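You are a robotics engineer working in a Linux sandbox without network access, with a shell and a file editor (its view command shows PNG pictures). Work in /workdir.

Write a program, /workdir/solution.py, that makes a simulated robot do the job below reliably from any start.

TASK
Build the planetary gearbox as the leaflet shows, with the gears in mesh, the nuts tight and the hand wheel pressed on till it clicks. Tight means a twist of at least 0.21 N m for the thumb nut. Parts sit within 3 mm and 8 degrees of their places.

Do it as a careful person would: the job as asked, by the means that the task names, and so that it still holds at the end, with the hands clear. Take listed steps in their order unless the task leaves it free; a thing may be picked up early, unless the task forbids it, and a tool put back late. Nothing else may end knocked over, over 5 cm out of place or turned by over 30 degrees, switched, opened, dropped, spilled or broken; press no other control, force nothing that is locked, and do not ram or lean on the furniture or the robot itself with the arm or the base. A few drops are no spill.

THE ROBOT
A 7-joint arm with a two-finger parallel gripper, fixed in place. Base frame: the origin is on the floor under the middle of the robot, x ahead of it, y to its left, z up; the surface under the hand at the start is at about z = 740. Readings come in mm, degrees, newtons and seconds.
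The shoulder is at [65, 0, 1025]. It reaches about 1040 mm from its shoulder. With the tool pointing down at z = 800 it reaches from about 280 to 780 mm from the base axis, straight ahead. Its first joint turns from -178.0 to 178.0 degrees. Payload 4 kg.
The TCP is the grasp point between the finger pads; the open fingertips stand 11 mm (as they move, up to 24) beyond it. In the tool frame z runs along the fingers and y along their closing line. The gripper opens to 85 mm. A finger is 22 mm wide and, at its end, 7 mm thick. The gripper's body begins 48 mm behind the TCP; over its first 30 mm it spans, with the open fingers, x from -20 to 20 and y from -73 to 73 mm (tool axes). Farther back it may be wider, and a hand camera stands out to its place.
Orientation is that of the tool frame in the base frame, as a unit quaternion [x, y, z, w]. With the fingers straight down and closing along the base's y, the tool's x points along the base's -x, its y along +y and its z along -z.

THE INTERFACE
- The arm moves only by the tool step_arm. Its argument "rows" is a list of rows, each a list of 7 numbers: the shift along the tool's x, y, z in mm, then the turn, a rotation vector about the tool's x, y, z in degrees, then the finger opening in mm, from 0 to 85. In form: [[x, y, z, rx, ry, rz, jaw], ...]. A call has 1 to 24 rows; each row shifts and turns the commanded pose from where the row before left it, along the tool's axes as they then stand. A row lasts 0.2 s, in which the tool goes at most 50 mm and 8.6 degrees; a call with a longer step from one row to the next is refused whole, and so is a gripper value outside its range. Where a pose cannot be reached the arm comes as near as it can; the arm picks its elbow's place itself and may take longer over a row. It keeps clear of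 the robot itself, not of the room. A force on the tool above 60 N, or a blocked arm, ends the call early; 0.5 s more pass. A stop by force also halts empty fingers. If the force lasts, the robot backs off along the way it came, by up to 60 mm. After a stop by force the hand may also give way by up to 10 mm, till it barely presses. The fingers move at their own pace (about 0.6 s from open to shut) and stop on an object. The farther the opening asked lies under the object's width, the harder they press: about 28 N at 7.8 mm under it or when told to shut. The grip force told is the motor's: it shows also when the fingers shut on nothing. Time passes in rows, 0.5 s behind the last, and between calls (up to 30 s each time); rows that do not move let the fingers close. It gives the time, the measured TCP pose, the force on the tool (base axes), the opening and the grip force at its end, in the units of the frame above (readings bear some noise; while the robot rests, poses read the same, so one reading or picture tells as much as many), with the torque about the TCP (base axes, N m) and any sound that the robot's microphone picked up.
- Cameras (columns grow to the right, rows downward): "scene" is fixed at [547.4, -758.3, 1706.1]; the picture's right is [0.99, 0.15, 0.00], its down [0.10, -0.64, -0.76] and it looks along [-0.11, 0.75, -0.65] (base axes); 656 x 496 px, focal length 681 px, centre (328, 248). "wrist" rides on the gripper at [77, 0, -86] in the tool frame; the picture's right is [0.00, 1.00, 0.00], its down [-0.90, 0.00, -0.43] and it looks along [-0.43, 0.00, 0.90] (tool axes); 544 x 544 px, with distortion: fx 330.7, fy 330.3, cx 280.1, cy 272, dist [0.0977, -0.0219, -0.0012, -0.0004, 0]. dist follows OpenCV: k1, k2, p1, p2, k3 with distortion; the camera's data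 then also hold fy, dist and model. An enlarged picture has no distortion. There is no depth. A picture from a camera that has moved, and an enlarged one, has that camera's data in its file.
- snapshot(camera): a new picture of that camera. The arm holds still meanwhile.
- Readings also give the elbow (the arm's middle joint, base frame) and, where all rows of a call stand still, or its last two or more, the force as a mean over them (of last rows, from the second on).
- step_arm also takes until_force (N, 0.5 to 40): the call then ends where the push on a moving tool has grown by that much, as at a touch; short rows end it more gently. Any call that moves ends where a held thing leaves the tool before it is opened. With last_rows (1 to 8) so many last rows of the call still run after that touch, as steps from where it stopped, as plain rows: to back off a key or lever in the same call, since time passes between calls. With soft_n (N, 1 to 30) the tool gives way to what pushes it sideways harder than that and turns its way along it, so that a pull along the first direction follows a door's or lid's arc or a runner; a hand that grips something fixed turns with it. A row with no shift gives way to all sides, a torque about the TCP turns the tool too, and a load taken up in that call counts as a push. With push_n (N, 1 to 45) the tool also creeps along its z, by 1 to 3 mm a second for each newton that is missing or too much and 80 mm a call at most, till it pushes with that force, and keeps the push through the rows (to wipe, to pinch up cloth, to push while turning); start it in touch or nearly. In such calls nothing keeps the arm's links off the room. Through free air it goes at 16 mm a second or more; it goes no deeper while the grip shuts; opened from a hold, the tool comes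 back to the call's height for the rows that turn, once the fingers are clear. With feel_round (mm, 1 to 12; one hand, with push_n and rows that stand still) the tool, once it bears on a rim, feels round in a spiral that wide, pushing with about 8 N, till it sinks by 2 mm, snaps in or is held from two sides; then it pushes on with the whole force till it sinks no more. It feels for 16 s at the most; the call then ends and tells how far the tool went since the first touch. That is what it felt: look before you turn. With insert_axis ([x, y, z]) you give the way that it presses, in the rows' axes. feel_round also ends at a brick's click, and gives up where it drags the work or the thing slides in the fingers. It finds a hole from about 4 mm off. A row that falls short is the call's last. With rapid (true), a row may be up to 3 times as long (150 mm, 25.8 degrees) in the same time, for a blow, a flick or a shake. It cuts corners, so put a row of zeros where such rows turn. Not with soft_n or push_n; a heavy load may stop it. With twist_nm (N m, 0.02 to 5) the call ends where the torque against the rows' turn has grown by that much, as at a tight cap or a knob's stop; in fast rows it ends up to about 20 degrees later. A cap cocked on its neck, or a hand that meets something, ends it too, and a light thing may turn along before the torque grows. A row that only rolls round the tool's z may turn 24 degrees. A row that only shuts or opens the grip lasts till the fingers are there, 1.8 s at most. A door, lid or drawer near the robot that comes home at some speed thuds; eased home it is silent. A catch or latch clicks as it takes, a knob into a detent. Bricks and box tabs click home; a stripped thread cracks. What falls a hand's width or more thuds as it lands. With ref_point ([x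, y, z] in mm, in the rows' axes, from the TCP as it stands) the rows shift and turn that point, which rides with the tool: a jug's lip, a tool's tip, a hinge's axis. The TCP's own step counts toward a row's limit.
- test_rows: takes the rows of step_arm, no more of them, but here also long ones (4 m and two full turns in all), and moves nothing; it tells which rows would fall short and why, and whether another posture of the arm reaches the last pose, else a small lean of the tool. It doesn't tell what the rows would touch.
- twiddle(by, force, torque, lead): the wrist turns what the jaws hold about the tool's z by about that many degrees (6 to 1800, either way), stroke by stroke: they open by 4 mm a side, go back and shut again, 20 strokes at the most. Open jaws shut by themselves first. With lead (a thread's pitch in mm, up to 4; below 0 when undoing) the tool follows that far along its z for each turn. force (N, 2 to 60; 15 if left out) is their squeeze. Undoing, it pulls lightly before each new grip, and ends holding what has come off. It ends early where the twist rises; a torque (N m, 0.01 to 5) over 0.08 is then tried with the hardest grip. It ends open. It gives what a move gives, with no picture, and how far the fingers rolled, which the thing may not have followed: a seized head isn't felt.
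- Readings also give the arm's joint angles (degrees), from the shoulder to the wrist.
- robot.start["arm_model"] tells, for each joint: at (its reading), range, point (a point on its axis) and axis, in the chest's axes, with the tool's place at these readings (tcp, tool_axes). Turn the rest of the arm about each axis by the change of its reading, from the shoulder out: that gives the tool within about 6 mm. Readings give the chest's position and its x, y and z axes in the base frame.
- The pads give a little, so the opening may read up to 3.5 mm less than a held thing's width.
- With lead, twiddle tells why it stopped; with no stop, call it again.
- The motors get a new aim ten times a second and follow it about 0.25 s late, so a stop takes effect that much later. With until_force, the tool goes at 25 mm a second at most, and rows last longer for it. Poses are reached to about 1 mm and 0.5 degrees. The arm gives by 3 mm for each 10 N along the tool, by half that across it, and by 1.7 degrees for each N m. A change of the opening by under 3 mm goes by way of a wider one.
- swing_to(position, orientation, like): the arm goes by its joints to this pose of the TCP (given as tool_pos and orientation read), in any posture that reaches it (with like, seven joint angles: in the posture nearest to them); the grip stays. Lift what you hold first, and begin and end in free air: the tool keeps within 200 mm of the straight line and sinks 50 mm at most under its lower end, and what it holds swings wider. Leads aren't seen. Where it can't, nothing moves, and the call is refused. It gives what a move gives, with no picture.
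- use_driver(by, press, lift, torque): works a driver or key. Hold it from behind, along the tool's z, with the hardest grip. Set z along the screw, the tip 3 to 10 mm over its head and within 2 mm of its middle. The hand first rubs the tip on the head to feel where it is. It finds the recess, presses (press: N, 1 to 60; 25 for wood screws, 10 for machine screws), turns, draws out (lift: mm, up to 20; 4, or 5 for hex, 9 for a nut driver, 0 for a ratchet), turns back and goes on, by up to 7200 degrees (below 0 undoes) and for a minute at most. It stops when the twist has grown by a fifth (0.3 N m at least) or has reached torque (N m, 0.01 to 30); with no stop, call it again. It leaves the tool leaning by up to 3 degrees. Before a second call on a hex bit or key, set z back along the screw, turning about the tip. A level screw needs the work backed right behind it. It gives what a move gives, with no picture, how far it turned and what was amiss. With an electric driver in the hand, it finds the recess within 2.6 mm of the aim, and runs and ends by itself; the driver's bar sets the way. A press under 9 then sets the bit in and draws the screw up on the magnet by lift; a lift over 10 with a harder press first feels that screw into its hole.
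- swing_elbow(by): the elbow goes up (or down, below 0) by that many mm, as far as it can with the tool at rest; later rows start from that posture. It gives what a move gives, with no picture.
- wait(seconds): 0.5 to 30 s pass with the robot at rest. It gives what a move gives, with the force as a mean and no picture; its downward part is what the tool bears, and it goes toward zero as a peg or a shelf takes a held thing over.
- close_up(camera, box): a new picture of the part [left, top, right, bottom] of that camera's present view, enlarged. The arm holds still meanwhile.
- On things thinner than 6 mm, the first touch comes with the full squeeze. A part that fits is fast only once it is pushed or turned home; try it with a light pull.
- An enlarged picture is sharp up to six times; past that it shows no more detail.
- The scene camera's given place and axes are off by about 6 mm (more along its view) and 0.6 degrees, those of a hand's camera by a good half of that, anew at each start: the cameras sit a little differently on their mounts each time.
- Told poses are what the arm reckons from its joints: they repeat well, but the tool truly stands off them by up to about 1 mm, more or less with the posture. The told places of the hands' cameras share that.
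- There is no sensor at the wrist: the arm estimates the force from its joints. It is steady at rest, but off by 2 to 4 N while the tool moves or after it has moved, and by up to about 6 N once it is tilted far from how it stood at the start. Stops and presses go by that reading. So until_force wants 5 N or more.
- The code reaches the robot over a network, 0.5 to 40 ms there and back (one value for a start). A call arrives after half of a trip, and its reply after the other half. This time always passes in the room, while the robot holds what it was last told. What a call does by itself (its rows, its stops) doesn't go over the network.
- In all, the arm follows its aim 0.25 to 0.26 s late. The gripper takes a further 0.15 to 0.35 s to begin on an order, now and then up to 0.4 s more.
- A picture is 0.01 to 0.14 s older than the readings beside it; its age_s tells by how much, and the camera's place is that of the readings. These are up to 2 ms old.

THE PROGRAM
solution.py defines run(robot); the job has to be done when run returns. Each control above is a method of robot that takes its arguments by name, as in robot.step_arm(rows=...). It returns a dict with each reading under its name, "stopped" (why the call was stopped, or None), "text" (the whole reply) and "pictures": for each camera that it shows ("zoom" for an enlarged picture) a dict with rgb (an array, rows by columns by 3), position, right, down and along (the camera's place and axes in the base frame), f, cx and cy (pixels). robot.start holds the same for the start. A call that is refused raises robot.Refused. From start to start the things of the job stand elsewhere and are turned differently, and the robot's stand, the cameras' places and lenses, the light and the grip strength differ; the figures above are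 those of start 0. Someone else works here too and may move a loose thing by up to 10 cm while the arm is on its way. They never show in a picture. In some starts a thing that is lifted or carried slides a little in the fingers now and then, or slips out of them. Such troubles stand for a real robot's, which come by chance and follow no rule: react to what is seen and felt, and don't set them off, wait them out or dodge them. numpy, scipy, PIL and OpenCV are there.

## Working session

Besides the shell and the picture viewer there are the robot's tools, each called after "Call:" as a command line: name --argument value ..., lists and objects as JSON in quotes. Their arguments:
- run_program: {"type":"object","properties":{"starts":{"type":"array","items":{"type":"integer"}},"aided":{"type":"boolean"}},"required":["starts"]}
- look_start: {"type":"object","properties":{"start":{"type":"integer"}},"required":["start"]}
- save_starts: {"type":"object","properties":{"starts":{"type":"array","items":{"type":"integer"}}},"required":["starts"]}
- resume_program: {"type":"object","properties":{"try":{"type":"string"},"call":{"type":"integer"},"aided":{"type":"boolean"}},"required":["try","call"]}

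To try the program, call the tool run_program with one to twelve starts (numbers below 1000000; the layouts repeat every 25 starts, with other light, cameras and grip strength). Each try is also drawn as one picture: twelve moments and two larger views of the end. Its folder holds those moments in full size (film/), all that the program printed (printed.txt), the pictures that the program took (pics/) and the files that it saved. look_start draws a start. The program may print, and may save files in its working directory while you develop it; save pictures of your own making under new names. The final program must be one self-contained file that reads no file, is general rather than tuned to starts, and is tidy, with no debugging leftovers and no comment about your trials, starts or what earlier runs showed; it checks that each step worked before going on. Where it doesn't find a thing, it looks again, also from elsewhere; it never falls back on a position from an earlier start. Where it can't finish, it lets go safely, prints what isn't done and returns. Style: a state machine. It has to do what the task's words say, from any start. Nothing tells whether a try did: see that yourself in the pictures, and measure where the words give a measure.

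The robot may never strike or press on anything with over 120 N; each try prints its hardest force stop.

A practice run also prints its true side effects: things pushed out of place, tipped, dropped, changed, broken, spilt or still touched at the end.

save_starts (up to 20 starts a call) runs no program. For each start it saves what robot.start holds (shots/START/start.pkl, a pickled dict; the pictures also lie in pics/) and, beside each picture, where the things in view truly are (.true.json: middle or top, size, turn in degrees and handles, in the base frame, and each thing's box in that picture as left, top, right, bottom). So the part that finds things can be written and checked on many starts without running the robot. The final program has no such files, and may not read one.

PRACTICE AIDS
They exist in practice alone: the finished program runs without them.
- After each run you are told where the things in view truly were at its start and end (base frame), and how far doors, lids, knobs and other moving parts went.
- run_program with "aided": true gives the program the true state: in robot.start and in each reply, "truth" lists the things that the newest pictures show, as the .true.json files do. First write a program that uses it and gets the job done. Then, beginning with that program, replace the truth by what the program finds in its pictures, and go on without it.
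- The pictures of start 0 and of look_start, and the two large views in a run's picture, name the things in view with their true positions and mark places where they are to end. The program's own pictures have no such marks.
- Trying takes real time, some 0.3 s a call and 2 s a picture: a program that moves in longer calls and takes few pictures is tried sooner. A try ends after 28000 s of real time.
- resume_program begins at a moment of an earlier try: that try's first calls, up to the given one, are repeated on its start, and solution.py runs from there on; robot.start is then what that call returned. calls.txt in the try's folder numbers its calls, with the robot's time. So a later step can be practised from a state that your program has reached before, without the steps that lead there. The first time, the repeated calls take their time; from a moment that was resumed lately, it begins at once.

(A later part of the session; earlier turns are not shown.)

```bash
cd /workdir && cat src/30_view.py src/40_fit.py
```

```text
# ---------------------------------------------------------------- pictures


class View:
    """A picture with its camera; `mount` corrects the told camera pose in the camera's own frame."""

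    def __init__(self, picture, mount=None, tool=None):
        self.rgb = np.ascontiguousarray(picture["rgb"])
        axes = np.array([picture["right"], picture["down"], picture["along"]], float).T
        self.told = np.eye(4)
        self.told[:3, :3] = Rotation.from_matrix(axes).as_matrix()
        self.told[:3, 3] = picture["position"]
        self.T = self.told if mount is None else self.told @ mount
        self.tool = tool
        self.f = np.array([picture["f"], picture.get("fy") or picture["f"]], float)
        self.centre = np.array([picture["cx"], picture["cy"]], float) - 0.5
        self.dist = np.zeros(5) if picture.get("dist") is None else np.array(picture["dist"], float)
        self.size = np.array(self.rgb.shape[1::-1])
        self.blockers = []
        self._slopes = None
        self._fields = {}

    def project(self, points, camera=None):
        local = apply(inv(self.T if camera is None else camera), points)
        xy = local[..., :2] / np.maximum(local[..., 2:], 1.0)
        if self.dist.any():
            k1, k2, p1, p2, k3 = self.dist
            x, y = xy[..., 0], xy[..., 1]
            rr = np.minimum(x * x + y * y, 2.0)
            gain = 1 + rr * (k1 + rr * (k2 + rr * k3))
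            xy = np.stack([x * gain + 2 * p1 * x * y + p2 * (rr + 2 * x * x),
                           y * gain + p1 * (rr + 2 * y * y) + 2 * p2 * x * y], -1)
        return xy * self.f + self.centre

    def ground(self, pixels, z):
        """Where the rays through these pixels meet the level plane at z."""
        xy = (np.asarray(pixels, float).reshape(-1, 2) - self.centre) / self.f
        if self.dist.any():
            xy = cv2.undistortPoints(xy[:, None], np.eye(3), self.dist)[:, 0]
        ray = np.c_[xy, np.ones(len(xy))] @ self.T[:3, :3].T
        return self.T[:3, 3] + ray * (z - self.T[2, 3]) / np.minimum(ray[:, 2:], -1e-3)

    def contains(self, pixels, margin=3):
        return ((pixels > margin) & (pixels < self.size - 1 - margin)).all(-1)

    def pixels_per_mm(self, point):
        return float(self.f[0] / max(apply(inv(self.T), point)[2], 20.0))

    def slopes(self):
        """Colour gradients (x then y, three channels each), scaled so that 1 is a faint edge."""
        if self._slopes is None:
            image = cv2.GaussianBlur(np.sqrt(self.rgb.astype(np.float32) + 8), (0, 0), 1.1)
            both = np.dstack([cv2.Sobel(image, cv2.CV_32F, *order, scale=0.125) for order in ((1, 0), (0, 1))])
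            grain = np.median(np.linalg.norm(both, axis=2))
            self._slopes = both / max(0.06, 3.5 * grain)
        return self._slopes

    def field(self, blur):
        """Thin edges as doubled-angle vectors, spread over `blur` pixels."""
        blur = max(1.0, round(blur * 2) / 2)
        if blur not in self._fields:
            gx, gy = self.slopes()[..., :3], self.slopes()[..., 3:]
            xx, yy, xy = (gx * gx).sum(2), (gy * gy).sum(2), (gx * gy).sum(2)
            power = xx + yy
            angle = 0.5 * np.arctan2(2 * xy, xx - yy)
            grid = np.dstack(np.meshgrid(np.arange(self.size[0]), np.arange(self.size[1])))
            step = np.dstack([np.cos(angle), np.sin(angle)])
            ridge = (power >= sample(power, grid + step)) & (power >= sample(power, grid - step))
            vectors = np.dstack([xx - yy, 2 * xy]) * (ridge / (power + 2.0))[..., None]
            self._fields[blur] = cv2.GaussianBlur(vectors.astype(np.float32), (0, 0), blur) * 2.5 * blur
        return self._fields[blur]

    def unblocked(self, points, others=()):
        keep = self.contains(self.project(points))
        for shape, T in itertools.chain(self.blockers, others):
            keep[keep] = ~shape.hides(apply(inv(T), points[keep]), apply(inv(T), self.T[:3, 3]))
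        return keep

    def edges(self, shape, T, others=()):
        """The shape's edges that this picture should show, in the shape's frame."""
        points, tangents = shape.edges(apply(inv(T), self.T[:3, 3]))
        keep = self.unblocked(apply(T, points), others)
        return points[keep], tangents[keep]

    def trace(self, T, points, tangents):
        pixels = self.project(apply(T, points))
        along = unit(self.project(apply(T, points + 0.05 * tangents)) - pixels)
        return pixels, np.stack([-along[:, 1], along[:, 0]], 1)

    def gaps(self, pixels, normals, reach):
        """Distance along each normal to the likeliest picture edge, and that edge's strength (0 to 1)."""
        steps = np.arange(-math.ceil(reach * 2) - 1, math.ceil(reach * 2) + 2) * 0.5
        probes = pixels[:, None] + steps[:, None] * normals[:, None]
        gx, gy = sample(self.slopes()[..., :3], probes), sample(self.slopes()[..., 3:], probes)
        nx, ny = normals[:, None, :1], normals[:, None, 1:]
        across = np.linalg.norm(gx * nx + gy * ny, axis=2)
        along = np.linalg.norm(gy * nx - gx * ny, axis=2)
        left, mid, right = across[:, :-2], across[:, 1:-1], across[:, 2:]
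        peak = (mid >= left) & (mid > right) & (mid > 1.5 * along[:, 1:-1])
        strength = peak * mid ** 2 / (mid ** 2 + 1.5)
        best = np.argmax(strength * np.exp(-(steps[1:-1] / reach) ** 2), axis=1)
        row = np.arange(len(pixels))
        left, mid, right = left[row, best], mid[row, best], right[row, best]
        fine = np.clip(0.25 * (right - left) / np.maximum(2 * mid - left - right, 1e-6), -0.5, 0.5)
        return steps[best + 1] + fine, strength[row, best]


def sample(image, pixels):
    """Bilinear samples of an image at a two-dimensional array of pixel positions."""
    return cv2.remap(np.ascontiguousarray(image), np.asarray(pixels, np.float32), None, cv2.INTER_LINEAR)


# ---------------------------------------------------------------- fitting shapes to pictures


def search(view, shape, candidates, reach, blur, others=()):
    """Best of the candidate poses, each shifted level by up to `reach` mm, and its score."""
    best = (-1.0, candidates[0])
    field = view.field(blur * view.pixels_per_mm(candidates[0][:3, 3]))
    ticks = np.arange(-math.ceil(reach / blur), math.ceil(reach / blur) + 1) * blur
    shifts = np.array([s for s in itertools.product(ticks, ticks) if math.hypot(*s) <= reach + blur / 2])
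    for T in candidates:
        points, tangents = view.edges(shape, T, others)
        if len(points) < 12:
            continue
        some = np.linspace(0, len(points) - 1, min(len(points), 300)).astype(int)
        points, tangents = points[some], tangents[some]
        pixels, normals = view.trace(T, points, tangents)
        flow = np.stack([view.project(apply(T, points) + axis) - pixels for axis in np.eye(3)[:2]])
        doubled = np.c_[normals[:, 0] ** 2 - normals[:, 1] ** 2, 2 * normals[:, 0] * normals[:, 1]]
        found = sample(field, pixels + np.tensordot(shifts, flow, 1))
        scores = np.minimum((found * doubled).sum(2), 1.0).mean(1)
        if scores.max() > best[0]:
            best = (float(scores.max()), pose(*shifts[scores.argmax()]) @ T)
    return best[::-1]


def adjust(views, shape, posed, sigma, reaches=(1.2, 0.7, 0.4, 0.3), others=()):
    """Least squares on edges. posed(x, view) is the shape's pose; sigma is how far each x may be from 0.

    Returns x and the share of the shape's edges that the pictures bear out."""
    sigma = np.asarray(sigma, float)
    x, quality = np.zeros(len(sigma)), 0.0
    for reach in reaches:
        sights = [(view, *view.edges(shape, posed(x, view), others)) for view in views]
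        sights = [sight for sight in sights if len(sight[1]) > 5]
        for _ in range(2 if sights else 0):
            rows, gaps, weights, borne = [], [], [], []
            for view, points, tangents in sights:
                T = posed(x, view)
                scale = view.pixels_per_mm(apply(T, points.mean(0)))
                window = max(reach * scale, 1.5)
                pixels, normals = view.trace(T, points, tangents)
                gap, strength = view.gaps(pixels, normals, window)
                moved = [view.project(apply(posed(x + 0.01 * e, view), points)) for e in np.eye(len(x))]
                rows.append(np.stack([((m - pixels) * normals).sum(1) for m in moved], 1) / (0.01 * scale))
                gaps.append(gap / scale)
                weights.append(strength / (1 + (gap / (0.4 * window)) ** 2))
                borne.append((strength > 0.25) & (np.abs(gap) < max(0.22 * scale, 1.0)))
            J, gap, weight = np.concatenate(rows) * sigma, np.concatenate(gaps), np.concatenate(weights) / 0.3 ** 2
            pull = J.T @ (weight * gap) - x / np.maximum(sigma, 1e-9)
            x = x + sigma * np.linalg.solve(J.T @ (J * weight[:, None]) + np.eye(len(x)), pull)
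            quality = float(np.concatenate(borne).mean())
    return x, quality


LEVEL = (5, 5, 0, 0, 0, 10)


def refine(views, shape, T, sigma=LEVEL, **options):
    """Pose near T that fits the pictures best, and its quality."""
    x, quality = adjust(views, shape, lambda x, view: T @ twist(x), sigma, **options)
    return T @ twist(x), quality


def hand_eye(views, shape, T):
    """How the camera sits on its mount, the pose of a shape on the table near T, and the fit's quality."""
    sigma = np.array([4, 4, 4, 0.5, 0.5, 0.5, 8, 8, 1e-6, 3])
    points, sights = shape.skin[::20], []
    for view in views:
        rough, _ = search(view, shape, [T @ pose(z=z, yaw=yaw) for z in (-6, 0, 6) for yaw in range(-3, 4)], 18, 1.2)
        alone, _ = refine([view], shape, rough, (4, 4, 4, 0.5, 0.5, 1), reaches=(3, 2, 1.2, 0.7))
        sights.append((view, view.project(apply(alone, points))))

    def posed(x, view):
        return view.T @ inv(view.told @ twist(x)) @ T @ pose(*x[6:])

    def misses(share):
        gaps = [view.project(apply(posed(share * sigma, view), points)) - pixels for view, pixels in sights]
        return np.r_[np.ravel(gaps), share]

    first = least_squares(misses, np.zeros(len(sigma)), loss="soft_l1").x * sigma
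    x, quality = adjust(views, shape, lambda x, view: posed(first + x, view), sigma, reaches=(1.2, 0.7, 0.4, 0.4))
    return twist(first + x), T @ pose(*(first + x)[6:]), quality
```

```bash
cd /workdir && cat src/50_find.py src/60_arm.py
```

```text
# ---------------------------------------------------------------- finding things


def tints(view):
    """Per pixel: log red over green, log green over blue, log green."""
    logs = np.log(cv2.GaussianBlur(view.rgb.astype(np.float32), (0, 0), 0.8) + 6)
    return np.dstack([logs[..., 0] - logs[..., 1], logs[..., 1] - logs[..., 2], logs[..., 1]])


def table_tint(views):
    """The wooden table's tint, against which colours are told apart under any light."""
    pixels = np.concatenate([tints(view)[::4, ::4].reshape(-1, 3) for view in views])
    pixels = pixels[pixels[:, 2] > np.percentile(pixels[:, 2], 90) - 0.8]
    return np.median(pixels[np.abs(pixels[:, 1] - np.percentile(pixels[:, 1], 85)) < 0.08], axis=0)


def paints(view, tint):
    """A mask for each colour."""
    red, yellow, light = np.moveaxis(tints(view) - tint, 2, 0)
    wood = (np.abs(red) < 0.09) & (yellow > -0.13) & (yellow < 0.2) & (light > -1.2)
    return {"wood": wood, "grey": (np.abs(red + 0.12) < 0.15) & (yellow < -0.13) & (yellow > -0.55),
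            "red": (red > 0.45) & (yellow < 0.22), "orange": (red > 0.36) & (yellow > 0) & (yellow < 2.2 * red),
            "gold": (yellow > 0.25) & (red > -0.08) & (red < 0.36), "green": (red < -0.3) & (yellow > -0.2),
            "blue": (red < -0.2) & (yellow <= -0.55)}


class Thing:
    """A part at a pose."""

    def __init__(self, part, T, quality=1.0):
        self.part, self.T, self.quality = part, T, quality

    def body(self):
        return self.part.shape, self.T

    def middle(self):
        return apply(self.T, [0, 0, self.part.shape.height / 2])

    def points(self):
        return apply(self.T, self.part.shape.skin)


def blobs(view, mask, area):
    """Table positions of the mask's patches whose area in square mm is within the range."""
    _, _, stats, centres = cv2.connectedComponentsWithStats(mask.astype(np.uint8))
    for count, centre in zip(stats[1:, cv2.CC_STAT_AREA], centres[1:]):
        if count > 12:
            spot = view.ground(centre, TABLE + 12)[0]
            sight = unit(spot - view.T[:3, 3])
            size = count * (sight @ view.T[:3, 2]) / view.pixels_per_mm(spot) ** 2
            if area[0] < size < area[1] and sight[2] < -0.6:
                yield spot


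def recognise(view, part, spot):
    """The part fitted to what the picture shows near a spot on the table."""
    shape, blur = part.shape, max(0.7, 1.2 / view.pixels_per_mm(spot))
    turn = math.degrees(2.5 * blur / shape.radius)
    candidates = [pose(*spot[:2], TABLE, yaw) for yaw in np.arange(0, shape.period or 1, turn)]
    T, _ = search(view, shape, candidates, 6 + shape.radius / 7, blur)
    return Thing(part, *refine([view], shape, T, reaches=(2 * blur, blur, 0.4)))


def silhouette(view, shape, T):
    mask = np.zeros(view.size[::-1], np.uint8)
    for outline, z0, z1 in shape.prisms:
        low, high = (np.clip(view.project(apply(T, np.c_[outline, np.full(len(outline), z)])), -4000, 4000)
                     for z in (z0, z1))
        walls = np.stack([low, np.roll(low, 1, 0), np.roll(high, 1, 0), high], 1)
        for polygon in (low, high, *walls):
            cv2.fillPoly(mask, [np.round(polygon * 8).astype(np.int32)], 1, shift=3)
    return mask > 0


def grown(mask, pixels):
    """The mask grown by so many pixels, or shrunk if that is below 0."""
    if pixels < 0:
        return ~grown(~mask, -pixels)
    return cv2.distanceTransform((~mask).astype(np.uint8), cv2.DIST_L2, 5) <= pixels


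def covered(view, bodies, margin):
    """Mask of what the hand and the (shape, pose) bodies cover in a picture, grown by a margin in pixels."""
    return grown(np.any([silhouette(view, *body) for body in itertools.chain(bodies, view.blockers)], axis=0), margin)


def spot_things(view, masks, fixtures):
    """The loose parts that a picture shows upright; fixtures are (shape, pose) of what is not loose."""
    taken, things = covered(view, fixtures, 3), []
    for part in PARTS:
        for spot in blobs(view, masks[part.paint] & ~taken, part.area):
            if not view.unblocked(np.c_[circle(0.7 * part.shape.radius, spot[:2]), np.full(72, spot[2])]).all():
                continue
            thing = recognise(view, part, spot)
            body = silhouette(view, part.shape, thing.T)
            border = grown(body, 6) & ~grown(body, 3) & ~taken
            if thing.quality > 0.25 and border.any() and masks[part.paint][border].mean() < 0.08:
                things.append(thing)
                taken |= grown(body, 3) & ~masks["wood"]
    return things


class Plan:
    """The survey pictures laid together as a plan of the table."""

    CELL = 4.0

    def __init__(self, views, tint, middle):
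        ticks = np.arange(-800, 800, self.CELL)
        self.origin = middle[:2] + ticks[0]
        cells = np.dstack(np.meshgrid(middle[0] + ticks, middle[1] + ticks, TABLE + 5)).reshape(-1, 3)
        steepest, colours = np.full(len(cells), 0.6), np.zeros((len(cells), 2), bool)
        for view in views:
            steep = unit(view.T[:3, 3] - cells)[:, 2]
            better = steep > steepest
            better[better] = view.unblocked(cells[better])
            column, row = np.round(view.project(cells[better])).astype(int).T
            masks = paints(view, tint)
            colours[better] = np.c_[masks["wood"][row, column], masks["grey"][row, column]]
            steepest[better] = steep[better]
        self.wood, self.grey, self.seen = (m.reshape(len(ticks), -1) for m in (*colours.T, steepest > 0.6))
        tops = self.patches(grown(grown(self.wood, -3), 3))
        self.table = cv2.convexHull(np.concatenate(tops[:1] or [np.zeros((3, 2), np.float32)]))

    def patches(self, mask):
        """Outlines of the mask's patches in base coordinates, the largest first."""
        contours, _ = cv2.findContours(mask.astype(np.uint8), cv2.RETR_EXTERNAL, cv2.CHAIN_APPROX_SIMPLE)
        outlines = [(contour[:, 0] * self.CELL + self.origin).astype(np.float32) for contour in contours]
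        return sorted(outlines, key=cv2.contourArea, reverse=True)

    def inside(self, position):
        """How far a position lies inside the table's edge."""
        return cv2.pointPolygonTest(self.table, (float(position[0]), float(position[1])), True)

    def top_in(self, view):
        """Mask of the table top in a picture, without its very edge."""
        spots = view.ground(np.dstack(np.meshgrid(*map(np.arange, view.size))), TABLE)[:, :2]
        corners = cv2.approxPolyDP(self.table, 6, True)[:, 0]
        on = np.ones(len(spots), bool)
        for corner, (x, y) in zip(corners, unit(np.roll(corners, -1, 0) - corners)):
            on &= (spots - corner) @ [-y, x] > 6
        return on.reshape(view.size[::-1])

    def bulky(self, mask):
        """Outlines of the mask's patches on the table that are too broad to be loose parts."""
        table = np.zeros(mask.shape, np.uint8)
        cv2.fillConvexPoly(table, np.round((self.table[:, 0] - self.origin) / self.CELL).astype(np.int32), 1)
        return self.patches(grown(grown(grown(mask & (table > 0), 2), -12), 10))

    def plate(self):
        """Rough pose of the base plate, up to quarter turns, or None."""
        for outline in self.bulky(self.grey):
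            middle, sides, yaw = cv2.minAreaRect(outline)
            if 180 < min(sides) and max(sides) < 235:
                return pose(*middle, TABLE, yaw)
        return None

    def leaflet(self, plate):
        """Ends of the leaflet's foot, left then right as seen from the plate, or None."""
        for outline in self.bulky(self.seen & ~self.wood):
            if cv2.pointPolygonTest(outline, tuple(map(float, plate[:2, 3])), False) >= 0:
                continue
            corners = cv2.approxPolyDP(cv2.convexHull(outline), 10, True)[:, 0].astype(float)
            sides = [(a, b) for a, b in zip(corners, np.roll(corners, -1, 0))
                     if np.linalg.det([b - a, plate[:2, 3] - a]) < 0]
            left, right = max(sides, key=lambda side: np.linalg.norm(side[1] - side[0]), default=corners[[0, 0]])
            if np.linalg.norm(right - left) > 200:
                way = unit(right - left)
                run = (outline[np.abs((outline - left) @ [-way[1], way[0]]) < 50] - left) @ way
                return left + run.min() * way, left + run.max() * way
        return None


def leaflet_board(left, right):
    """Shape and pose of the leaflet, which rises backward from its foot, and points all over it."""
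    width, length, slope = float(np.linalg.norm(right - left)) + 16, 305.0, 60.0
    shape = Shape(max(width, length))
    shape.slab([(-6, -width / 2), (length, -width / 2), (length, width / 2), (-6, width / 2)], 0, 3)
    way = right - left
    foot = pose(*(left + right) / 2, TABLE, math.degrees(math.atan2(way[0], -way[1])))
    board = foot @ twist([0, 0, 0, 0, -slope, 0])
    face = np.dstack(np.meshgrid(np.linspace(0, length, 21), np.linspace(-width / 2, width / 2, 30), 0.0))
    face = face.reshape(-1, 3)
    return shape.finish(), board, np.r_[apply(board, face), apply(foot, face * [0.65, 1, 0] + [0, 0, 4])]


# ---------------------------------------------------------------- the arm


class Arm:
    """Moves the tool through poses in the base frame.

    Rows act on the commanded pose, which no reading gives and round which the tool strays a little;
    a Kalman filter keeps track of it."""

    NOISE = np.diag([0.45] * 3 + [0.2] * 3) ** 2

    def __init__(self, robot):
        self.robot = robot
        model, chest = robot.start["arm_model"], np.array(robot.start["chest position"])
        joints = np.array(model["point"])
        self.shoulder = chest + [joints[0, 0], joints[0, 1], joints[1, 2]]
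        self.span = np.linalg.norm(joints[3] - joints[1]) + np.linalg.norm(joints[5] - joints[3])
        self.hand = np.linalg.norm(np.array(model["tcp"]) - joints[5])
        self.read(robot.start)
        self.jaw = min(85.0, self.width)
        self.forget_aim()

    def read(self, reply):
        self.reply = reply
        self.T = np.eye(4)
        self.T[:3, :3] = Rotation.from_quat(reply["orientation"]).as_matrix()
        self.T[:3, 3] = reply["tool_pos"]
        self.width = reply["width"]
        self.force = np.array(reply["wrist_force"])
        self.at_rest = False
        return reply

    def forget_aim(self):
        self.aim, self.doubt = self.T.copy(), self.NOISE * 9

    def track_aim(self, aim, free):
        aim = twist(untwist(aim))
        x, y, z = np.radians(aim[:3, 3] - self.aim[:3, 3])
        carry = np.eye(6)
        carry[:3, 3:] = [[0, z, -y], [-z, 0, x], [y, -x, 0]]
        self.aim, self.doubt = aim, carry @ self.doubt @ carry.T + self.NOISE * 0.02
        if free:
            turn = Rotation.from_matrix(self.T[:3, :3] @ aim[:3, :3].T).as_rotvec(degrees=True)
            miss = np.r_[self.T[:3, 3] - aim[:3, 3], turn]
            weighed = np.linalg.solve(self.doubt + self.NOISE, miss)
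            if miss @ weighed > 40:
                self.forget_aim()
                return
            fix = twist(self.doubt @ weighed)
            self.aim = placed(fix @ aim, aim[:3, 3] + fix[:3, 3])
            self.doubt = self.doubt - self.doubt @ np.linalg.solve(self.doubt + self.NOISE, self.doubt)

    def control(self, name, **arguments):
        """Any control after which the commanded pose is not known."""
        reply = self.read(getattr(self.robot, name)(**arguments))
        self.forget_aim()
        return reply

    def screw(self, by, torque):
        """Turns a nut, which leaves the fingers open. Says whether the twist rose to the torque."""
        reply = self.control("twiddle", by=by, torque=torque, lead=math.copysign(THREAD_PITCH, by))
        self.jaw = self.width
        return "torque asked for" in (reply["stopped"] or "")

    def move(self, *poses, jaw=None, step=30.0, free=True, **options):
        """Goes through the poses in straight lines. Returns why it was stopped, or None."""
        self.jaw = self.jaw if jaw is None else float(jaw)
        way = [self.aim]
        for goal in poses:
            start, change = way[-1], untwist(inv(way[-1]) @ goal)
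            count = math.ceil(max(np.linalg.norm(change[:3]) / step, np.linalg.norm(change[3:]) / 8.0, 1e-6))
            way += [blend(start, goal, (k + 1) / count) for k in range(count)]
        for first in range(0, len(way) - 1, 24):
            leg = way[first:first + 25]
            rows = [[*map(float, untwist(inv(a) @ b)), self.jaw] for a, b in zip(leg, leg[1:])]
            stopped = self.read(self.robot.step_arm(rows=rows, **options))["stopped"]
            if stopped and "on the row's line" in stopped and len(poses) == 1:
                line = unit(leg[-1][:3, 3] - leg[0][:3, 3])
                self.track_aim(pose(*line * (line @ (self.T[:3, 3] - self.aim[:3, 3]))) @ self.aim, False)
                return stopped
            if stopped or "push_n" in options or "soft_n" in options:
                self.forget_aim()
                return stopped
            self.track_aim(self.aim @ inv(leg[0]) @ leg[-1], free)
        return None

    def set_jaw(self, opening, free=False):
        return self.move(self.aim, self.aim, jaw=opening, free=free)

    def rest(self):
        """Lets the last creep of a move die away."""
        if not self.at_rest:
            self.read(self.robot.wait(seconds=0.7))
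            self.at_rest = True

    def bearing(self, position):
        """Distance and direction of a position, seen from the arm's foot."""
        x, y = np.asarray(position)[:2] - self.shoulder[:2]
        return math.hypot(x, y), math.degrees(math.atan2(y, x))

    def stance(self, radius, azimuth, z, roll=0.0, lean=0.0, cant=0.0):
        """Tool pose from polar coordinates. With no roll the camera is on the far side; lean tips outward."""
        return (pose(*self.shoulder[:2], 0, azimuth) @ twist([radius, 0, z, cant, -lean, 0])
                @ pose(yaw=roll) @ DOWN)

    def coordinates(self, T):
        """The inverse of stance."""
        radius, azimuth = self.bearing(T[:3, 3])
        local = pose(yaw=-azimuth) @ T @ DOWN
        tip = unit(np.cross([0, 0, 1], local[:3, 2])) * tilt_of(local)
        return np.array([radius, azimuth, T[2, 3], yaw_of(twist([0, 0, 0, *-tip]) @ local), -tip[1], tip[0]])

    def stretch(self, T):
        """Distance from shoulder to wrist, as a share of the straight arm's."""
        return float(np.linalg.norm(T[:3, 3] - self.hand * T[:3, 2] - self.shoulder) / self.span)


class Eye:
    """The wrist camera."""

    def __init__(self, robot, arm):
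        self.robot, self.arm = robot, arm
        self.lens = View(robot.start["pictures"]["wrist"])
        self.told, self.count = inv(arm.T) @ self.lens.told, 1
        self.mount = np.eye(4)

    def view(self, picture):
        view = View(picture, self.mount)
        self.count += 1
        if self.count < 16:
            self.told = blend(self.told, inv(self.arm.T) @ view.told, 1 / self.count)
        view.tool = view.told @ inv(self.told)
        view.blockers = [(Hand(self.arm.width), view.tool)]
        return view

    def look(self):
        self.arm.rest()
        return self.view(self.robot.snapshot(camera="wrist")["pictures"]["wrist"])

    def close_up(self, points, margin=12):
        """An enlarged picture of as many of the points as the camera sees."""
        self.arm.rest()
        size = self.lens.size
        pixels = np.clip(self.lens.project(points, self.arm.T @ self.told @ self.mount), 0, size)
        low, high = pixels.min(0), pixels.max(0)
        half = int(np.clip((high - low).max() / 2 + margin, size.min() / 10, size.min() / 2 - 1))
        middle = np.clip((low + high) / 2, half, size - half).astype(int)
        box = [*(middle - half).tolist(), *(middle + half).tolist()]
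        return self.view(self.robot.close_up(camera="wrist", box=box)["pictures"]["zoom"])
```

```bash
cd /workdir && cat src/70_bench.py src/80_job.py
```

```text
# ---------------------------------------------------------------- the work place


class Step:
    """One part to fit: its seat in the plate's frame, and the top of what it slips over."""

    def __init__(self, part, radius, angle, z, entry):
        self.part, self.angle, self.entry = part, angle, entry
        self.seat = pose(yaw=angle) @ pose(radius, 0, z)
        self.fitted = None
        self.setbacks = 0


def leaflet_steps():
    return [Step(CARRIER, 0, 0, CARRIER_SEAT, 34),
            *(Step(BUSH, PIN_CIRCLE, angle, GEAR_SEAT, 50) for angle in PINS),
            Step(RING, 0, 60, GEAR_SEAT, STUD_TOP),
            *(Step(PLANET, PIN_CIRCLE, angle, GEAR_SEAT, 51) for angle in PINS),
            Step(SUN, 0, 15, GEAR_SEAT, 37),
            *(Step(SPACER, STUD_CIRCLE, angle, 37, STUD_TOP) for angle in STUDS),
            Step(BRIDGE, 0, 60, 57, STUD_TOP),
            *(Step(NUT, STUD_CIRCLE, angle, 66, STUD_TOP) for angle in STUDS),
            Step(WHEEL, 0, 0, 77, 88)]


class Bench:
    """What is known of the table and the things on it."""

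    def __init__(self, plan, tint, plate):
        self.plan, self.tint, self.plate = plan, tint, plate
        self.loose, self.fitted = [], []
        self.boards, self.board_points = [], np.zeros((0, 3))
        foot = plan.leaflet(plate)
        if foot is not None:
            *board, self.board_points = leaflet_board(*foot)
            self.boards = [tuple(board)]

    def built(self, but=None):
        """(shape, pose) of the parts already on the plate."""
        return [thing.body() for thing in self.fitted if thing is not but]

    def obstacles(self, but=None):
        things = [thing.points() for thing in self.loose + self.fitted if thing is not but]
        return np.concatenate([self.board_points, apply(self.plate, PLATE.skin), *things])

    def masks(self, view):
        """A picture's colour masks, with the grey one cleared of the floor and of thin fringes."""
        masks = paints(view, self.tint)
        masks["grey"] = grown(grown(masks["grey"] & self.plan.top_in(view), -1), 1)
        return masks

    def strangers(self, view):
        """(paint, spot) of the patches on the table that no known thing accounts for."""
        bodies = [(PLATE, self.plate), *self.built(), *self.boards, *(thing.body() for thing in self.loose)]
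        masks, known = self.masks(view), covered(view, bodies, 4)
        return [(paint, spot) for paint in sorted({part.paint for part in PARTS})
                for spot in blobs(view, masks[paint] & ~known, (200 if paint == "grey" else 70, 12000))
                if self.in_the_open(spot)]

    def in_the_open(self, spot):
        """Whether a spot is on the table and not under the leaflet."""
        return self.plan.inside(spot) > 8 and not (np.linalg.norm((self.board_points - spot)[:, :2], axis=1) < 14).any()

    def update(self, view):
        """Brings the list of loose things in line with a picture; returns those that it shows."""
        masks = self.masks(view)
        seen = spot_things(view, masks, [(PLATE, self.plate), *self.built(), *self.boards])
        seen = [thing for thing in seen if self.in_the_open(thing.middle())]

        def gone(old):
            if any(old.part is new.part and apart(old.T, new.T) < 15 + old.part.shape.radius for new in seen):
                return True
            points = old.points()
            if not view.unblocked(points, self.boards).all() or unit(view.T[:3, 3] - old.middle())[2] < 0.6:
                return False
            column, row = np.round(view.project(points)).astype(int).T
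            return masks[old.part.paint][row, column].mean() < 0.08

        self.loose = [old for old in self.loose if not gone(old)] + seen
        return seen


class Pilot:
    """Chooses poses and ways for the hand that it can reach and that keep it clear of things."""

    CRUISE = TABLE + 103.0
    STRETCH = 0.984
    ROLL = 135.0

    def __init__(self, arm, eye, bench):
        self.arm, self.eye, self.bench = arm, eye, bench

    def above(self, T, load=None):
        """The pose raised until hand and load pass over everything but the leaflet."""
        lowest = Hand(0).lowest(T) if load is None else min(Hand(0).lowest(T), apply(T, load.points())[:, 2].min())
        return raised(T, max(0.0, self.CRUISE - lowest))

    def reachable(self, T):
        return 0.37 < self.arm.stretch(T) < self.STRETCH and abs(self.arm.coordinates(T)[3]) <= self.ROLL + 1

    def way(self, goal, load=None):
        """Poses that lead up, across and down to the goal, bent round the leaflet where need be."""
        arm, hand, board = self.arm, Hand(85), self.bench.board_points
        start, end = arm.coordinates(self.above(arm.aim, load)), arm.coordinates(self.above(goal, load))
        wound = arm.reply["joint angles"][6]
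        start[3] = wound + wrap(start[3] - wound)
        change = end - start
        count = math.ceil(max(np.abs(change) / [40, 4, 40, 7, 7, 7]) + 0.01)
        best = (-1.0, [])
        for inward, upward in ((0, 0), (60, 0), (120, 0), (200, 0), (120, 120), (120, 240)):
            way = []
            for share in np.linspace(0, 1, count + 1):
                bend = min(1.0, 4 * share, 4 * (1 - share))
                way.append(arm.stance(*(start + share * change + bend * np.array([-inward, 0, upward, 0, 0, 0]))))
            room = min([self.room(hand, T, board, load) for T in way[1:-1]], default=40.0)
            if room > best[0]:
                best = (room, way)
            if room > 15:
                break
        return best[1] + [goal]

    @staticmethod
    def room(hand, T, points, load):
        room = hand.clearance(T, points)
        if load is not None and len(points):
            distance = np.linalg.norm(points - apply(T, load.middle()), axis=1).min()
            room = min(room, max(0.0, distance - load.part.shape.radius))
        return room

    def travel(self, goal, load=None, jaw=None):
        return self.arm.move(*self.way(goal, load), jaw=jaw, step=45.0 if load is None else 28.0)

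    def lookout(self, spot, distance=225.0, avoid=None):
        """A pose from which the camera has the spot in free view, if possible another than `avoid`."""
        radius, azimuth = self.arm.bearing(spot)
        sighted = apply(self.eye.told, distance * unit(np.array([0, -0.25, 1])))
        options = []
        for roll, lean in itertools.product((0, -45, 45, -90, 90, -130, 130), range(-10, 60, 5)):
            T = self.arm.stance(radius, azimuth, 0, roll, lean)
            T = self.above(placed(T, spot - T[:3, :3] @ sighted))
            cost = abs(lean) + abs(roll) / 10 + 3 * max(0, 30 - Hand(85).clearance(T, self.bench.board_points))
            cost += 1000 * (not self.reachable(T)) * self.arm.stretch(T)
            options.append((cost + 30 * (avoid is not None and apart(T, avoid) < 35), T))
        return min(options, key=lambda option: option[0])[1]

    @staticmethod
    def grip_pose(pinch, width, lean):
        """Tool pose for a pinch, tipped about its closing line, with no corner of a pad below the pinch."""
        depth, angle = 9.0, math.radians(abs(lean))
        pivot = twist([0, 0, depth * math.cos(angle) + 11 * math.sin(angle), 0, -lean, 0])
        return pinch @ pivot @ pose(z=fingertip(width) - depth) @ DOWN

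    def grip(self, thing):
        """Tool pose in the part's frame and opening to take a loose thing with, or None."""
        part, points, options = thing.part, self.bench.obstacles(but=thing), []
        points = points[np.linalg.norm(points[:, :2] - thing.T[:2, 3], axis=1) < 260]
        for lean in range(0, 57, 4):
            for pinch, sign, spare in itertools.product(part.pinches, (1, -1) if lean else (1,), (16, 8)):
                grip = self.grip_pose(pinch, part.width, sign * lean)
                T, hand = thing.T @ grip, Hand(part.width + spare)
                if self.reachable(T) and self.reachable(raised(T, 104)) and hand.lowest(T) > TABLE + 0.5:
                    room = min(hand.clearance(raised(T, dz), points) for dz in (0, 25))
                    if room > 2 and hand.clearance(T, thing.points()) > 1:
                        roll, _, cant = self.arm.coordinates(T)[3:]
                        cost = 2 * lean + 25 * (lean > 0) + abs(roll) / 15 + abs(cant) / 4 - spare / 4
                        options.append((cost + 2 * max(0, 12 - room), grip, part.width + spare))
            if options and min(option[0] for option in options) < 2 * lean + 25:
                break
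        return min(options, key=lambda option: option[0])[1:] if options else None

    def fitting_turn(self, step, load):
        """Which of the part's like turns to fit it in, in degrees from its seat, or None."""
        hand, points, options = Hand(load.part.width + 9), self.bench.obstacles(), []
        for turn in range(0, 360, load.part.shape.period or 10):
            T = self.bench.plate @ step.seat @ pose(yaw=turn) @ inv(load.T)
            room = hand.clearance(T, points)
            if room > 0.5 and self.reachable(T) and self.reachable(self.above(T, load)):
                aside = apart(T @ pose(70), self.bench.plate)
                options.append((10 * max(0, 6 - room) + aside / 10 + (self.arm.coordinates(T)[3] / 40) ** 2, turn))
        return min(options)[1] if options else None

    def free_place(self, load):
        """An upright pose on a free bit of table within easy reach to set the load down at, or None."""
        bench, arm, size = self.bench, self.arm, load.part.shape.radius
        points, hand, options = bench.obstacles(), Hand(load.part.width + 16), []
        now = arm.aim @ load.T
        for radius, azimuth in itertools.product(range(400, 681, 20), arm.bearing(now[:3, 3])[1] + np.arange(-70, 71, 2.5)):
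            spot = pose(*(arm.shoulder[:2] + polar(radius, azimuth)), TABLE)
            room = min(np.linalg.norm(points[::3, :2] - spot[:2, 3], axis=1).min(), bench.plan.inside(spot[:2, 3]) - 10,
                       np.abs(apply(inv(bench.plate), spot[:3, 3])[:2]).max() - 100,
                       *(apart(spot, thing.T) - thing.part.shape.radius for thing in bench.loose)) - size
            if room > 15:
                options.append((apart(spot, now) + 10 * max(0, 50 - room), spot))
        for _, spot in sorted(options, key=lambda option: option[0])[:40]:
            turns = []
            for turn in range(0, 360, 10):
                T = spot @ pose(yaw=turn) @ inv(load.T)
                if (self.reachable(T) and self.reachable(self.above(T, load)) and hand.clearance(T, points) > 8
                        and hand.lowest(T) > TABLE - 1):
                    turns.append((np.abs(arm.coordinates(T) - arm.coordinates(arm.aim))[3:].sum(), turn))
            if turns:
                return spot @ pose(yaw=min(turns)[1])
        return None


# ---------------------------------------------------------------- the job


class Job:
    """The state machine. Each state is a method that returns the next one."""

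    def __init__(self, robot):
        self.robot = robot
        self.arm = Arm(robot)
        self.eye = Eye(robot, self.arm)
        scene = View(robot.start["pictures"]["scene"])
        self.middle = scene.ground(scene.centre, TABLE)[0]
        self.steps = leaflet_steps()
        self.bench = self.pilot = self.step = self.thing = self.load = self.target = None
        self.overviews, self.inspected = [], []
        self.surveys = self.misses = 0

    def run(self):
        state = self.survey
        while state is not None:
            state = state()

    def setback(self, why, then):
        """Counts a failed attempt at the present step and goes on, or gives up after too many."""
        print(f"{self.step.part.name}: {why}")
        self.step.setbacks += 1
        return then if self.step.setbacks < 8 else self.finish

    def home(self):
        """Puts the arm high over the table with the elbow up and the wrist unwound."""
        arm = self.arm
        radius, azimuth, z, *turn = arm.coordinates(arm.aim)
        arm.move(raised(arm.aim, max(0, TABLE + 130 - z)), arm.stance(min(radius, 520), azimuth, max(z, TABLE + 160), *turn),
                 arm.stance(min(radius, 520), azimuth, TABLE + 390, *turn), step=45)
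        azimuth = arm.bearing(self.middle)[1]
        T = arm.stance(440, azimuth, TABLE + 390)
        arm.control("swing_to", position=T[:3, 3].tolist(), like=[azimuth, 15, 0, 75, 0, 90, 0],
                    orientation=Rotation.from_matrix(T[:3, :3]).as_quat().tolist())

    def survey(self):
        """Looks over the whole table, from other places each time."""
        arm, views = self.arm, []
        self.home()
        azimuth = arm.bearing(self.middle)[1] + (0, 11, -11)[self.surveys % 3]
        near = (560, 500, 620)[self.surveys % 3]
        self.surveys += 1
        for radius, lean, offsets in ((near, 8, (-45, -15, 15, 45)), (740, 27, (48, 24, 0, -24, -48))):
            for offset in offsets:
                arm.move(arm.stance(radius, azimuth + offset, TABLE + 340, lean=lean), jaw=85, step=45)
                views.append(self.eye.look())
        arm.move(arm.stance(520, azimuth - 40, TABLE + 300), step=45)
        if self.bench is None:
            tint = table_tint(views)
            plan = Plan(views, tint, self.middle)
            if plan.plate() is None:
                print("base plate not found")
                return self.survey if self.surveys < 3 else self.finish
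            self.bench = Bench(plan, tint, plan.plate())
            self.pilot = Pilot(arm, self.eye, self.bench)
            if not self.calibrate():
                print("base plate not recognised")
                self.bench = None
                return self.survey if self.surveys < 3 else self.finish
        self.bench.loose, self.overviews, self.inspected = [], views, []
        for view in views:
            view.T = view.told @ self.eye.mount
            self.bench.update(view)
        return self.inspect

    def inspect(self):
        """Takes a nearer look at whatever the survey could not make out."""
        spots = [spot for view in self.overviews for _, spot in self.bench.strangers(view)
                 if all(np.linalg.norm(spot - done) > 50 for done in self.inspected)]
        if not spots or len(self.inspected) > 8:
            return self.choose
        self.inspected.append(spots[0])
        self.pilot.travel(self.pilot.lookout(spots[0], 300), jaw=85)
        self.bench.update(self.eye.look())
        return self.inspect

    def calibrate(self):
        """Measures the plate and how the camera sits on the hand, from pictures all round the plate."""
        bench, views = self.bench, []
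        radius, azimuth = self.arm.bearing(bench.plate[:3, 3])
        for roll, back, height in ((-110, 15, 150), (-55, 70, 175), (0, 15, 135), (55, 70, 175), (110, 15, 150)):
            self.pilot.travel(self.arm.stance(radius, azimuth, TABLE + height, roll) @ pose(-back))
            views.append(self.eye.close_up(apply(bench.plate, PLATE.skin)))
        turns = [bench.plate @ pose(z=z, yaw=quarter + yaw)
                 for z in (-6, 0, 6) for quarter in range(0, 360, 90) for yaw in range(-3, 4)]
        rough, _ = search(views[2], PLATE, turns, 15, 1.2)
        mount, plate, quality = hand_eye(views, PLATE, placed(rough, bench.plate[:3, 3]))
        if quality > 0.65:
            self.eye.mount, bench.plate = mount, plate
        return quality > 0.65

    def choose(self):
        """Takes up the next step and the handiest part for it."""
        self.step = next((step for step in self.steps if step.fitted is None), None)
        if self.step is None:
            return self.finish
        things = [thing for thing in self.bench.loose if thing.part is self.step.part]
        if not things:
            return self.setback("none in sight", self.survey)
        self.thing = min(things, key=lambda thing: self.arm.bearing(thing.middle())[0] - 400 * min(thing.quality, 0.5))
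        _, _, swivel, _, forearm, wrist, _ = self.arm.reply["joint angles"]
        if abs(swivel) > 85 or abs(forearm) > 100 or wrist < 0:
            self.home()
        return self.locate

    def measure(self, thing, reach):
        """Fits a loose thing in a close-up; says whether it is there."""
        shape = thing.part.shape
        view = self.eye.close_up(thing.points())
        turns = np.arange(-6, 6.1, 1.5) if shape.period else [0]
        T, _ = search(view, shape, [thing.T @ pose(yaw=yaw) for yaw in turns], reach, 0.4)
        T, quality = refine([view], shape, T, reaches=(0.8, 0.5, 0.3))
        if quality > 0.5:
            thing.T, thing.quality = T, quality
        return quality > 0.5

    def locate(self):
        """Looks at the chosen part from nearby; it may have been moved since it was seen."""
        old = self.thing
        self.pilot.travel(self.pilot.lookout(old.middle(), 200 + old.part.shape.radius * 0.8), jaw=85)
        seen = [thing for thing in self.bench.update(self.eye.look()) if thing.part is old.part]
        self.thing = min(seen, key=lambda thing: apart(thing.T, old.T), default=old)
        if apart(self.thing.T, old.T) > 40:
            self.thing = old
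        if self.thing not in self.bench.loose:
            return self.setback("no longer where it was", self.choose)
        if not self.measure(self.thing, 4):
            self.bench.loose.remove(self.thing)
            return self.setback("not recognised from nearby", self.choose)
        return self.grasp

    def grasp(self):
        arm, thing, part = self.arm, self.thing, self.thing.part
        plan = self.pilot.grip(thing)
        if plan is None:
            self.bench.loose.remove(thing)
            return self.setback("no way to take it", self.choose)
        grip, opening = plan
        gap = thing.points()[:, 2].max() + 14 - Hand(opening).lowest(thing.T @ grip)
        self.pilot.travel(raised(thing.T @ grip, gap), jaw=opening)
        if not self.measure(thing, 3):
            return self.setback("not under the hand", self.locate)
        goal = thing.T @ grip
        arm.move(raised(goal, gap - 8))
        if arm.move(goal, step=5, until_force=8) and arm.T[2, 3] > goal[2, 3] + 2:
            return self.setback("fingers met something", self.locate)
        arm.set_jaw(max(0, part.width - 10))
        if not -4.5 < arm.width - part.width < 2:
            arm.set_jaw(opening)
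            return self.setback("not between the fingers", self.locate)
        self.bench.loose.remove(thing)
        self.load = Thing(part, inv(grip))
        self.misses = 0
        arm.move(raised(arm.aim, 12), step=6)
        return self.set_down if tilt_of(goal @ DOWN) > 2 else self.carry

    def holding(self):
        return self.arm.width > self.load.part.width - 6

    def look_at_load(self):
        """Measures how the load sits in the fingers; says whether it could."""
        shape = self.load.part.shape
        view = self.eye.close_up(apply(self.arm.T, self.load.points()), margin=18)
        T, _ = search(view, shape, [view.tool @ self.load.T], 3, 0.3)
        T, quality = refine([view], shape, T, (2, 2, 0.6, 0.7, 0.7, 3 if shape.period else 0), reaches=(1.0, 0.7, 0.5, 0.3, 0.25))
        if quality > 0.45:
            self.load.T = inv(view.tool) @ T
        return quality > 0.45

    def let_go(self):
        self.arm.set_jaw(self.load.part.width + 9)
        self.load = None
        self.arm.move(raised(self.arm.aim, 30), step=10)

    def set_down(self):
        """Stands the load on the table, to take it again from straight above."""
        arm, load = self.arm, self.load
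        place = self.pilot.free_place(load)
        if place is None:
            print("no free place on the table")
            return self.finish
        self.pilot.travel(raised(place, 12) @ inv(load.T), load)
        if not self.holding():
            return self.lost
        self.look_at_load()
        arm.move(raised(place, 5) @ inv(load.T))
        arm.move(raised(arm.aim, -10), step=1.5, until_force=6, free=False)
        self.let_go()
        self.thing = Thing(load.part, place)
        self.bench.loose.append(self.thing)
        return self.locate

    def lost(self):
        self.load = None
        return self.setback("slipped from the fingers", self.survey)

    def carry(self):
        """Brings the load over its seat."""
        turn = self.pilot.fitting_turn(self.step, self.load)
        if turn is None:
            return self.setback("no room for the hand at its seat", self.set_down)
        self.target = self.bench.plate @ self.step.seat @ pose(yaw=turn)
        self.pilot.travel(self.pilot.above(self.target @ inv(self.load.T), self.load), self.load)
        return self.aim if self.holding() else self.lost

    def refit(self, view, thing, others, sigma, turns=(0,), reach=2.0):
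        """Measures a part on the plate anew; says whether it could."""
        shape, others = thing.part.shape, [(PLATE, self.bench.plate), *self.bench.built(but=thing), *others]
        T, _ = search(view, shape, [thing.T @ pose(yaw=yaw) for yaw in turns], reach, 0.4, others)
        T, quality = refine([view], shape, T, sigma, reaches=(0.8, 0.5, 0.3), others=others)
        if quality > 0.4:
            thing.T = T
        return quality > 0.4

    def find_seat(self):
        """The present step's seat as the camera sees it from here."""
        bench, step = self.bench, self.step
        view = self.eye.close_up(apply(bench.plate, PLATE.skin))
        held = [(self.load.part.shape, view.tool @ self.load.T)]
        plate, quality = refine([view], PLATE, bench.plate, (1, 1, 0.7, 0, 0, 0.2), others=bench.built() + held)
        if quality > 0.4:
            for thing in bench.fitted:
                thing.T = plate @ inv(bench.plate) @ thing.T
            bench.plate = plate
        if step.part not in (BUSH, PLANET, SUN, WHEEL):
            return bench.plate @ step.seat
        carrier = bench.fitted[0]
        view = self.eye.close_up(carrier.points(), margin=30)
        if step.part is WHEEL:
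            return bench.plate @ step.seat
        self.refit(view, carrier, held, (0.4, 0.4, 0, 0, 0, 3), np.arange(-12, 12.1, 1), 0.4)
        turn = wrap(yaw_of(inv(bench.plate) @ carrier.T), 120)
        if step.part is SUN:
            return bench.plate @ step.seat @ pose(yaw=4 * turn)
        frame = pose(*carrier.T[:2, 3], bench.plate[2, 3], yaw_of(bench.plate) + turn)
        return frame @ step.seat @ pose(yaw=-3 * turn)

    def aim(self):
        """Sees load and seat from the same place, so that the arm's own errors drop out."""
        if not self.look_at_load():
            return self.setback("not recognised in the fingers", self.set_down)
        seat, period = self.find_seat(), self.step.part.shape.period
        turn = yaw_of(inv(seat) @ self.target)
        self.target = seat @ pose(yaw=round(turn / period) * period if period else turn)
        return self.insert

    def height(self):
        """How far the load stands above its seat."""
        return float((self.arm.T @ self.load.T)[2, 3] - self.target[2, 3])

    def insert(self):
        arm, step = self.arm, self.step
        goal, depth = self.target @ inv(self.load.T), step.entry - step.seat[2, 3]
        arm.move(raised(goal, max(self.height(), depth + 12)), raised(goal, depth + 10), step=15)
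        arm.move(raised(goal, -2), step=2.5, until_force=9, free=False)
        for force in (12, 15):
            if step.part not in (NUT, WHEEL) and self.holding() and 2 < self.height() < depth - 2:
                arm.move(raised(arm.aim, -self.height() - 2), step=2.5, until_force=force, free=False)
        if not self.holding():
            return self.lost
        if step.part is NUT:
            return self.screw
        if step.part is WHEEL:
            return self.press
        if self.height() > 2:
            height = self.height()
            arm.move(raised(arm.aim, depth + 10 - height), step=5, free=False)
            return self.setback(f"stuck {height:.1f} mm above its seat", self.carry)
        self.let_go()
        return self.check

    def screw(self):
        """Runs the nut down its stud and tightens it."""
        arm, self.load = self.arm, None
        any(arm.screw(900, 0.15) for _ in range(4))
        tight = any(arm.screw(45, torque) for torque in (0.31, 0.27, 0.24, 0.22))
        arm.move(raised(arm.aim, 30), step=10)
        if not tight:
            print("nut not tight")
        return self.check

    def press(self):
        """Pushes the wheel home with the shut fingertips."""
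        arm = self.arm
        top = self.target[2, 3] + self.height() + WHEEL.shape.height
        self.let_go()
        goal = placed(arm.aim, [*self.target[:2, 3], top + fingertip(8)])
        arm.move(raised(goal, 8), jaw=8)
        arm.set_jaw(8, free=True)
        for force in (10, 10, 10, 10):
            arm.move(raised(arm.aim, -20), step=1.0, until_force=force, free=False)
            arm.rest()
        arm.move(raised(arm.aim, 30), step=10)
        return self.check

    def check(self):
        """Looks whether the part sits on its seat."""
        thing = Thing(self.step.part, self.target)
        self.arm.move(self.pilot.above(self.arm.aim))
        self.arm.move(self.arm.aim @ pose(-20), jaw=85)
        view = self.eye.close_up(thing.points())
        if not self.refit(view, thing, [], (1, 1, 2, 0, 0, 3 if thing.part.shape.period else 0)):
            print("not seen on its seat")
        self.step.fitted = thing
        self.bench.fitted.append(thing)
        return self.choose

    def finish(self):
        left = [step.part.name for step in self.steps if step.fitted is None]
        print("not done: " + ", ".join(left) if left else "the gearbox is built")


def run(robot):
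    Job(robot).run()
```

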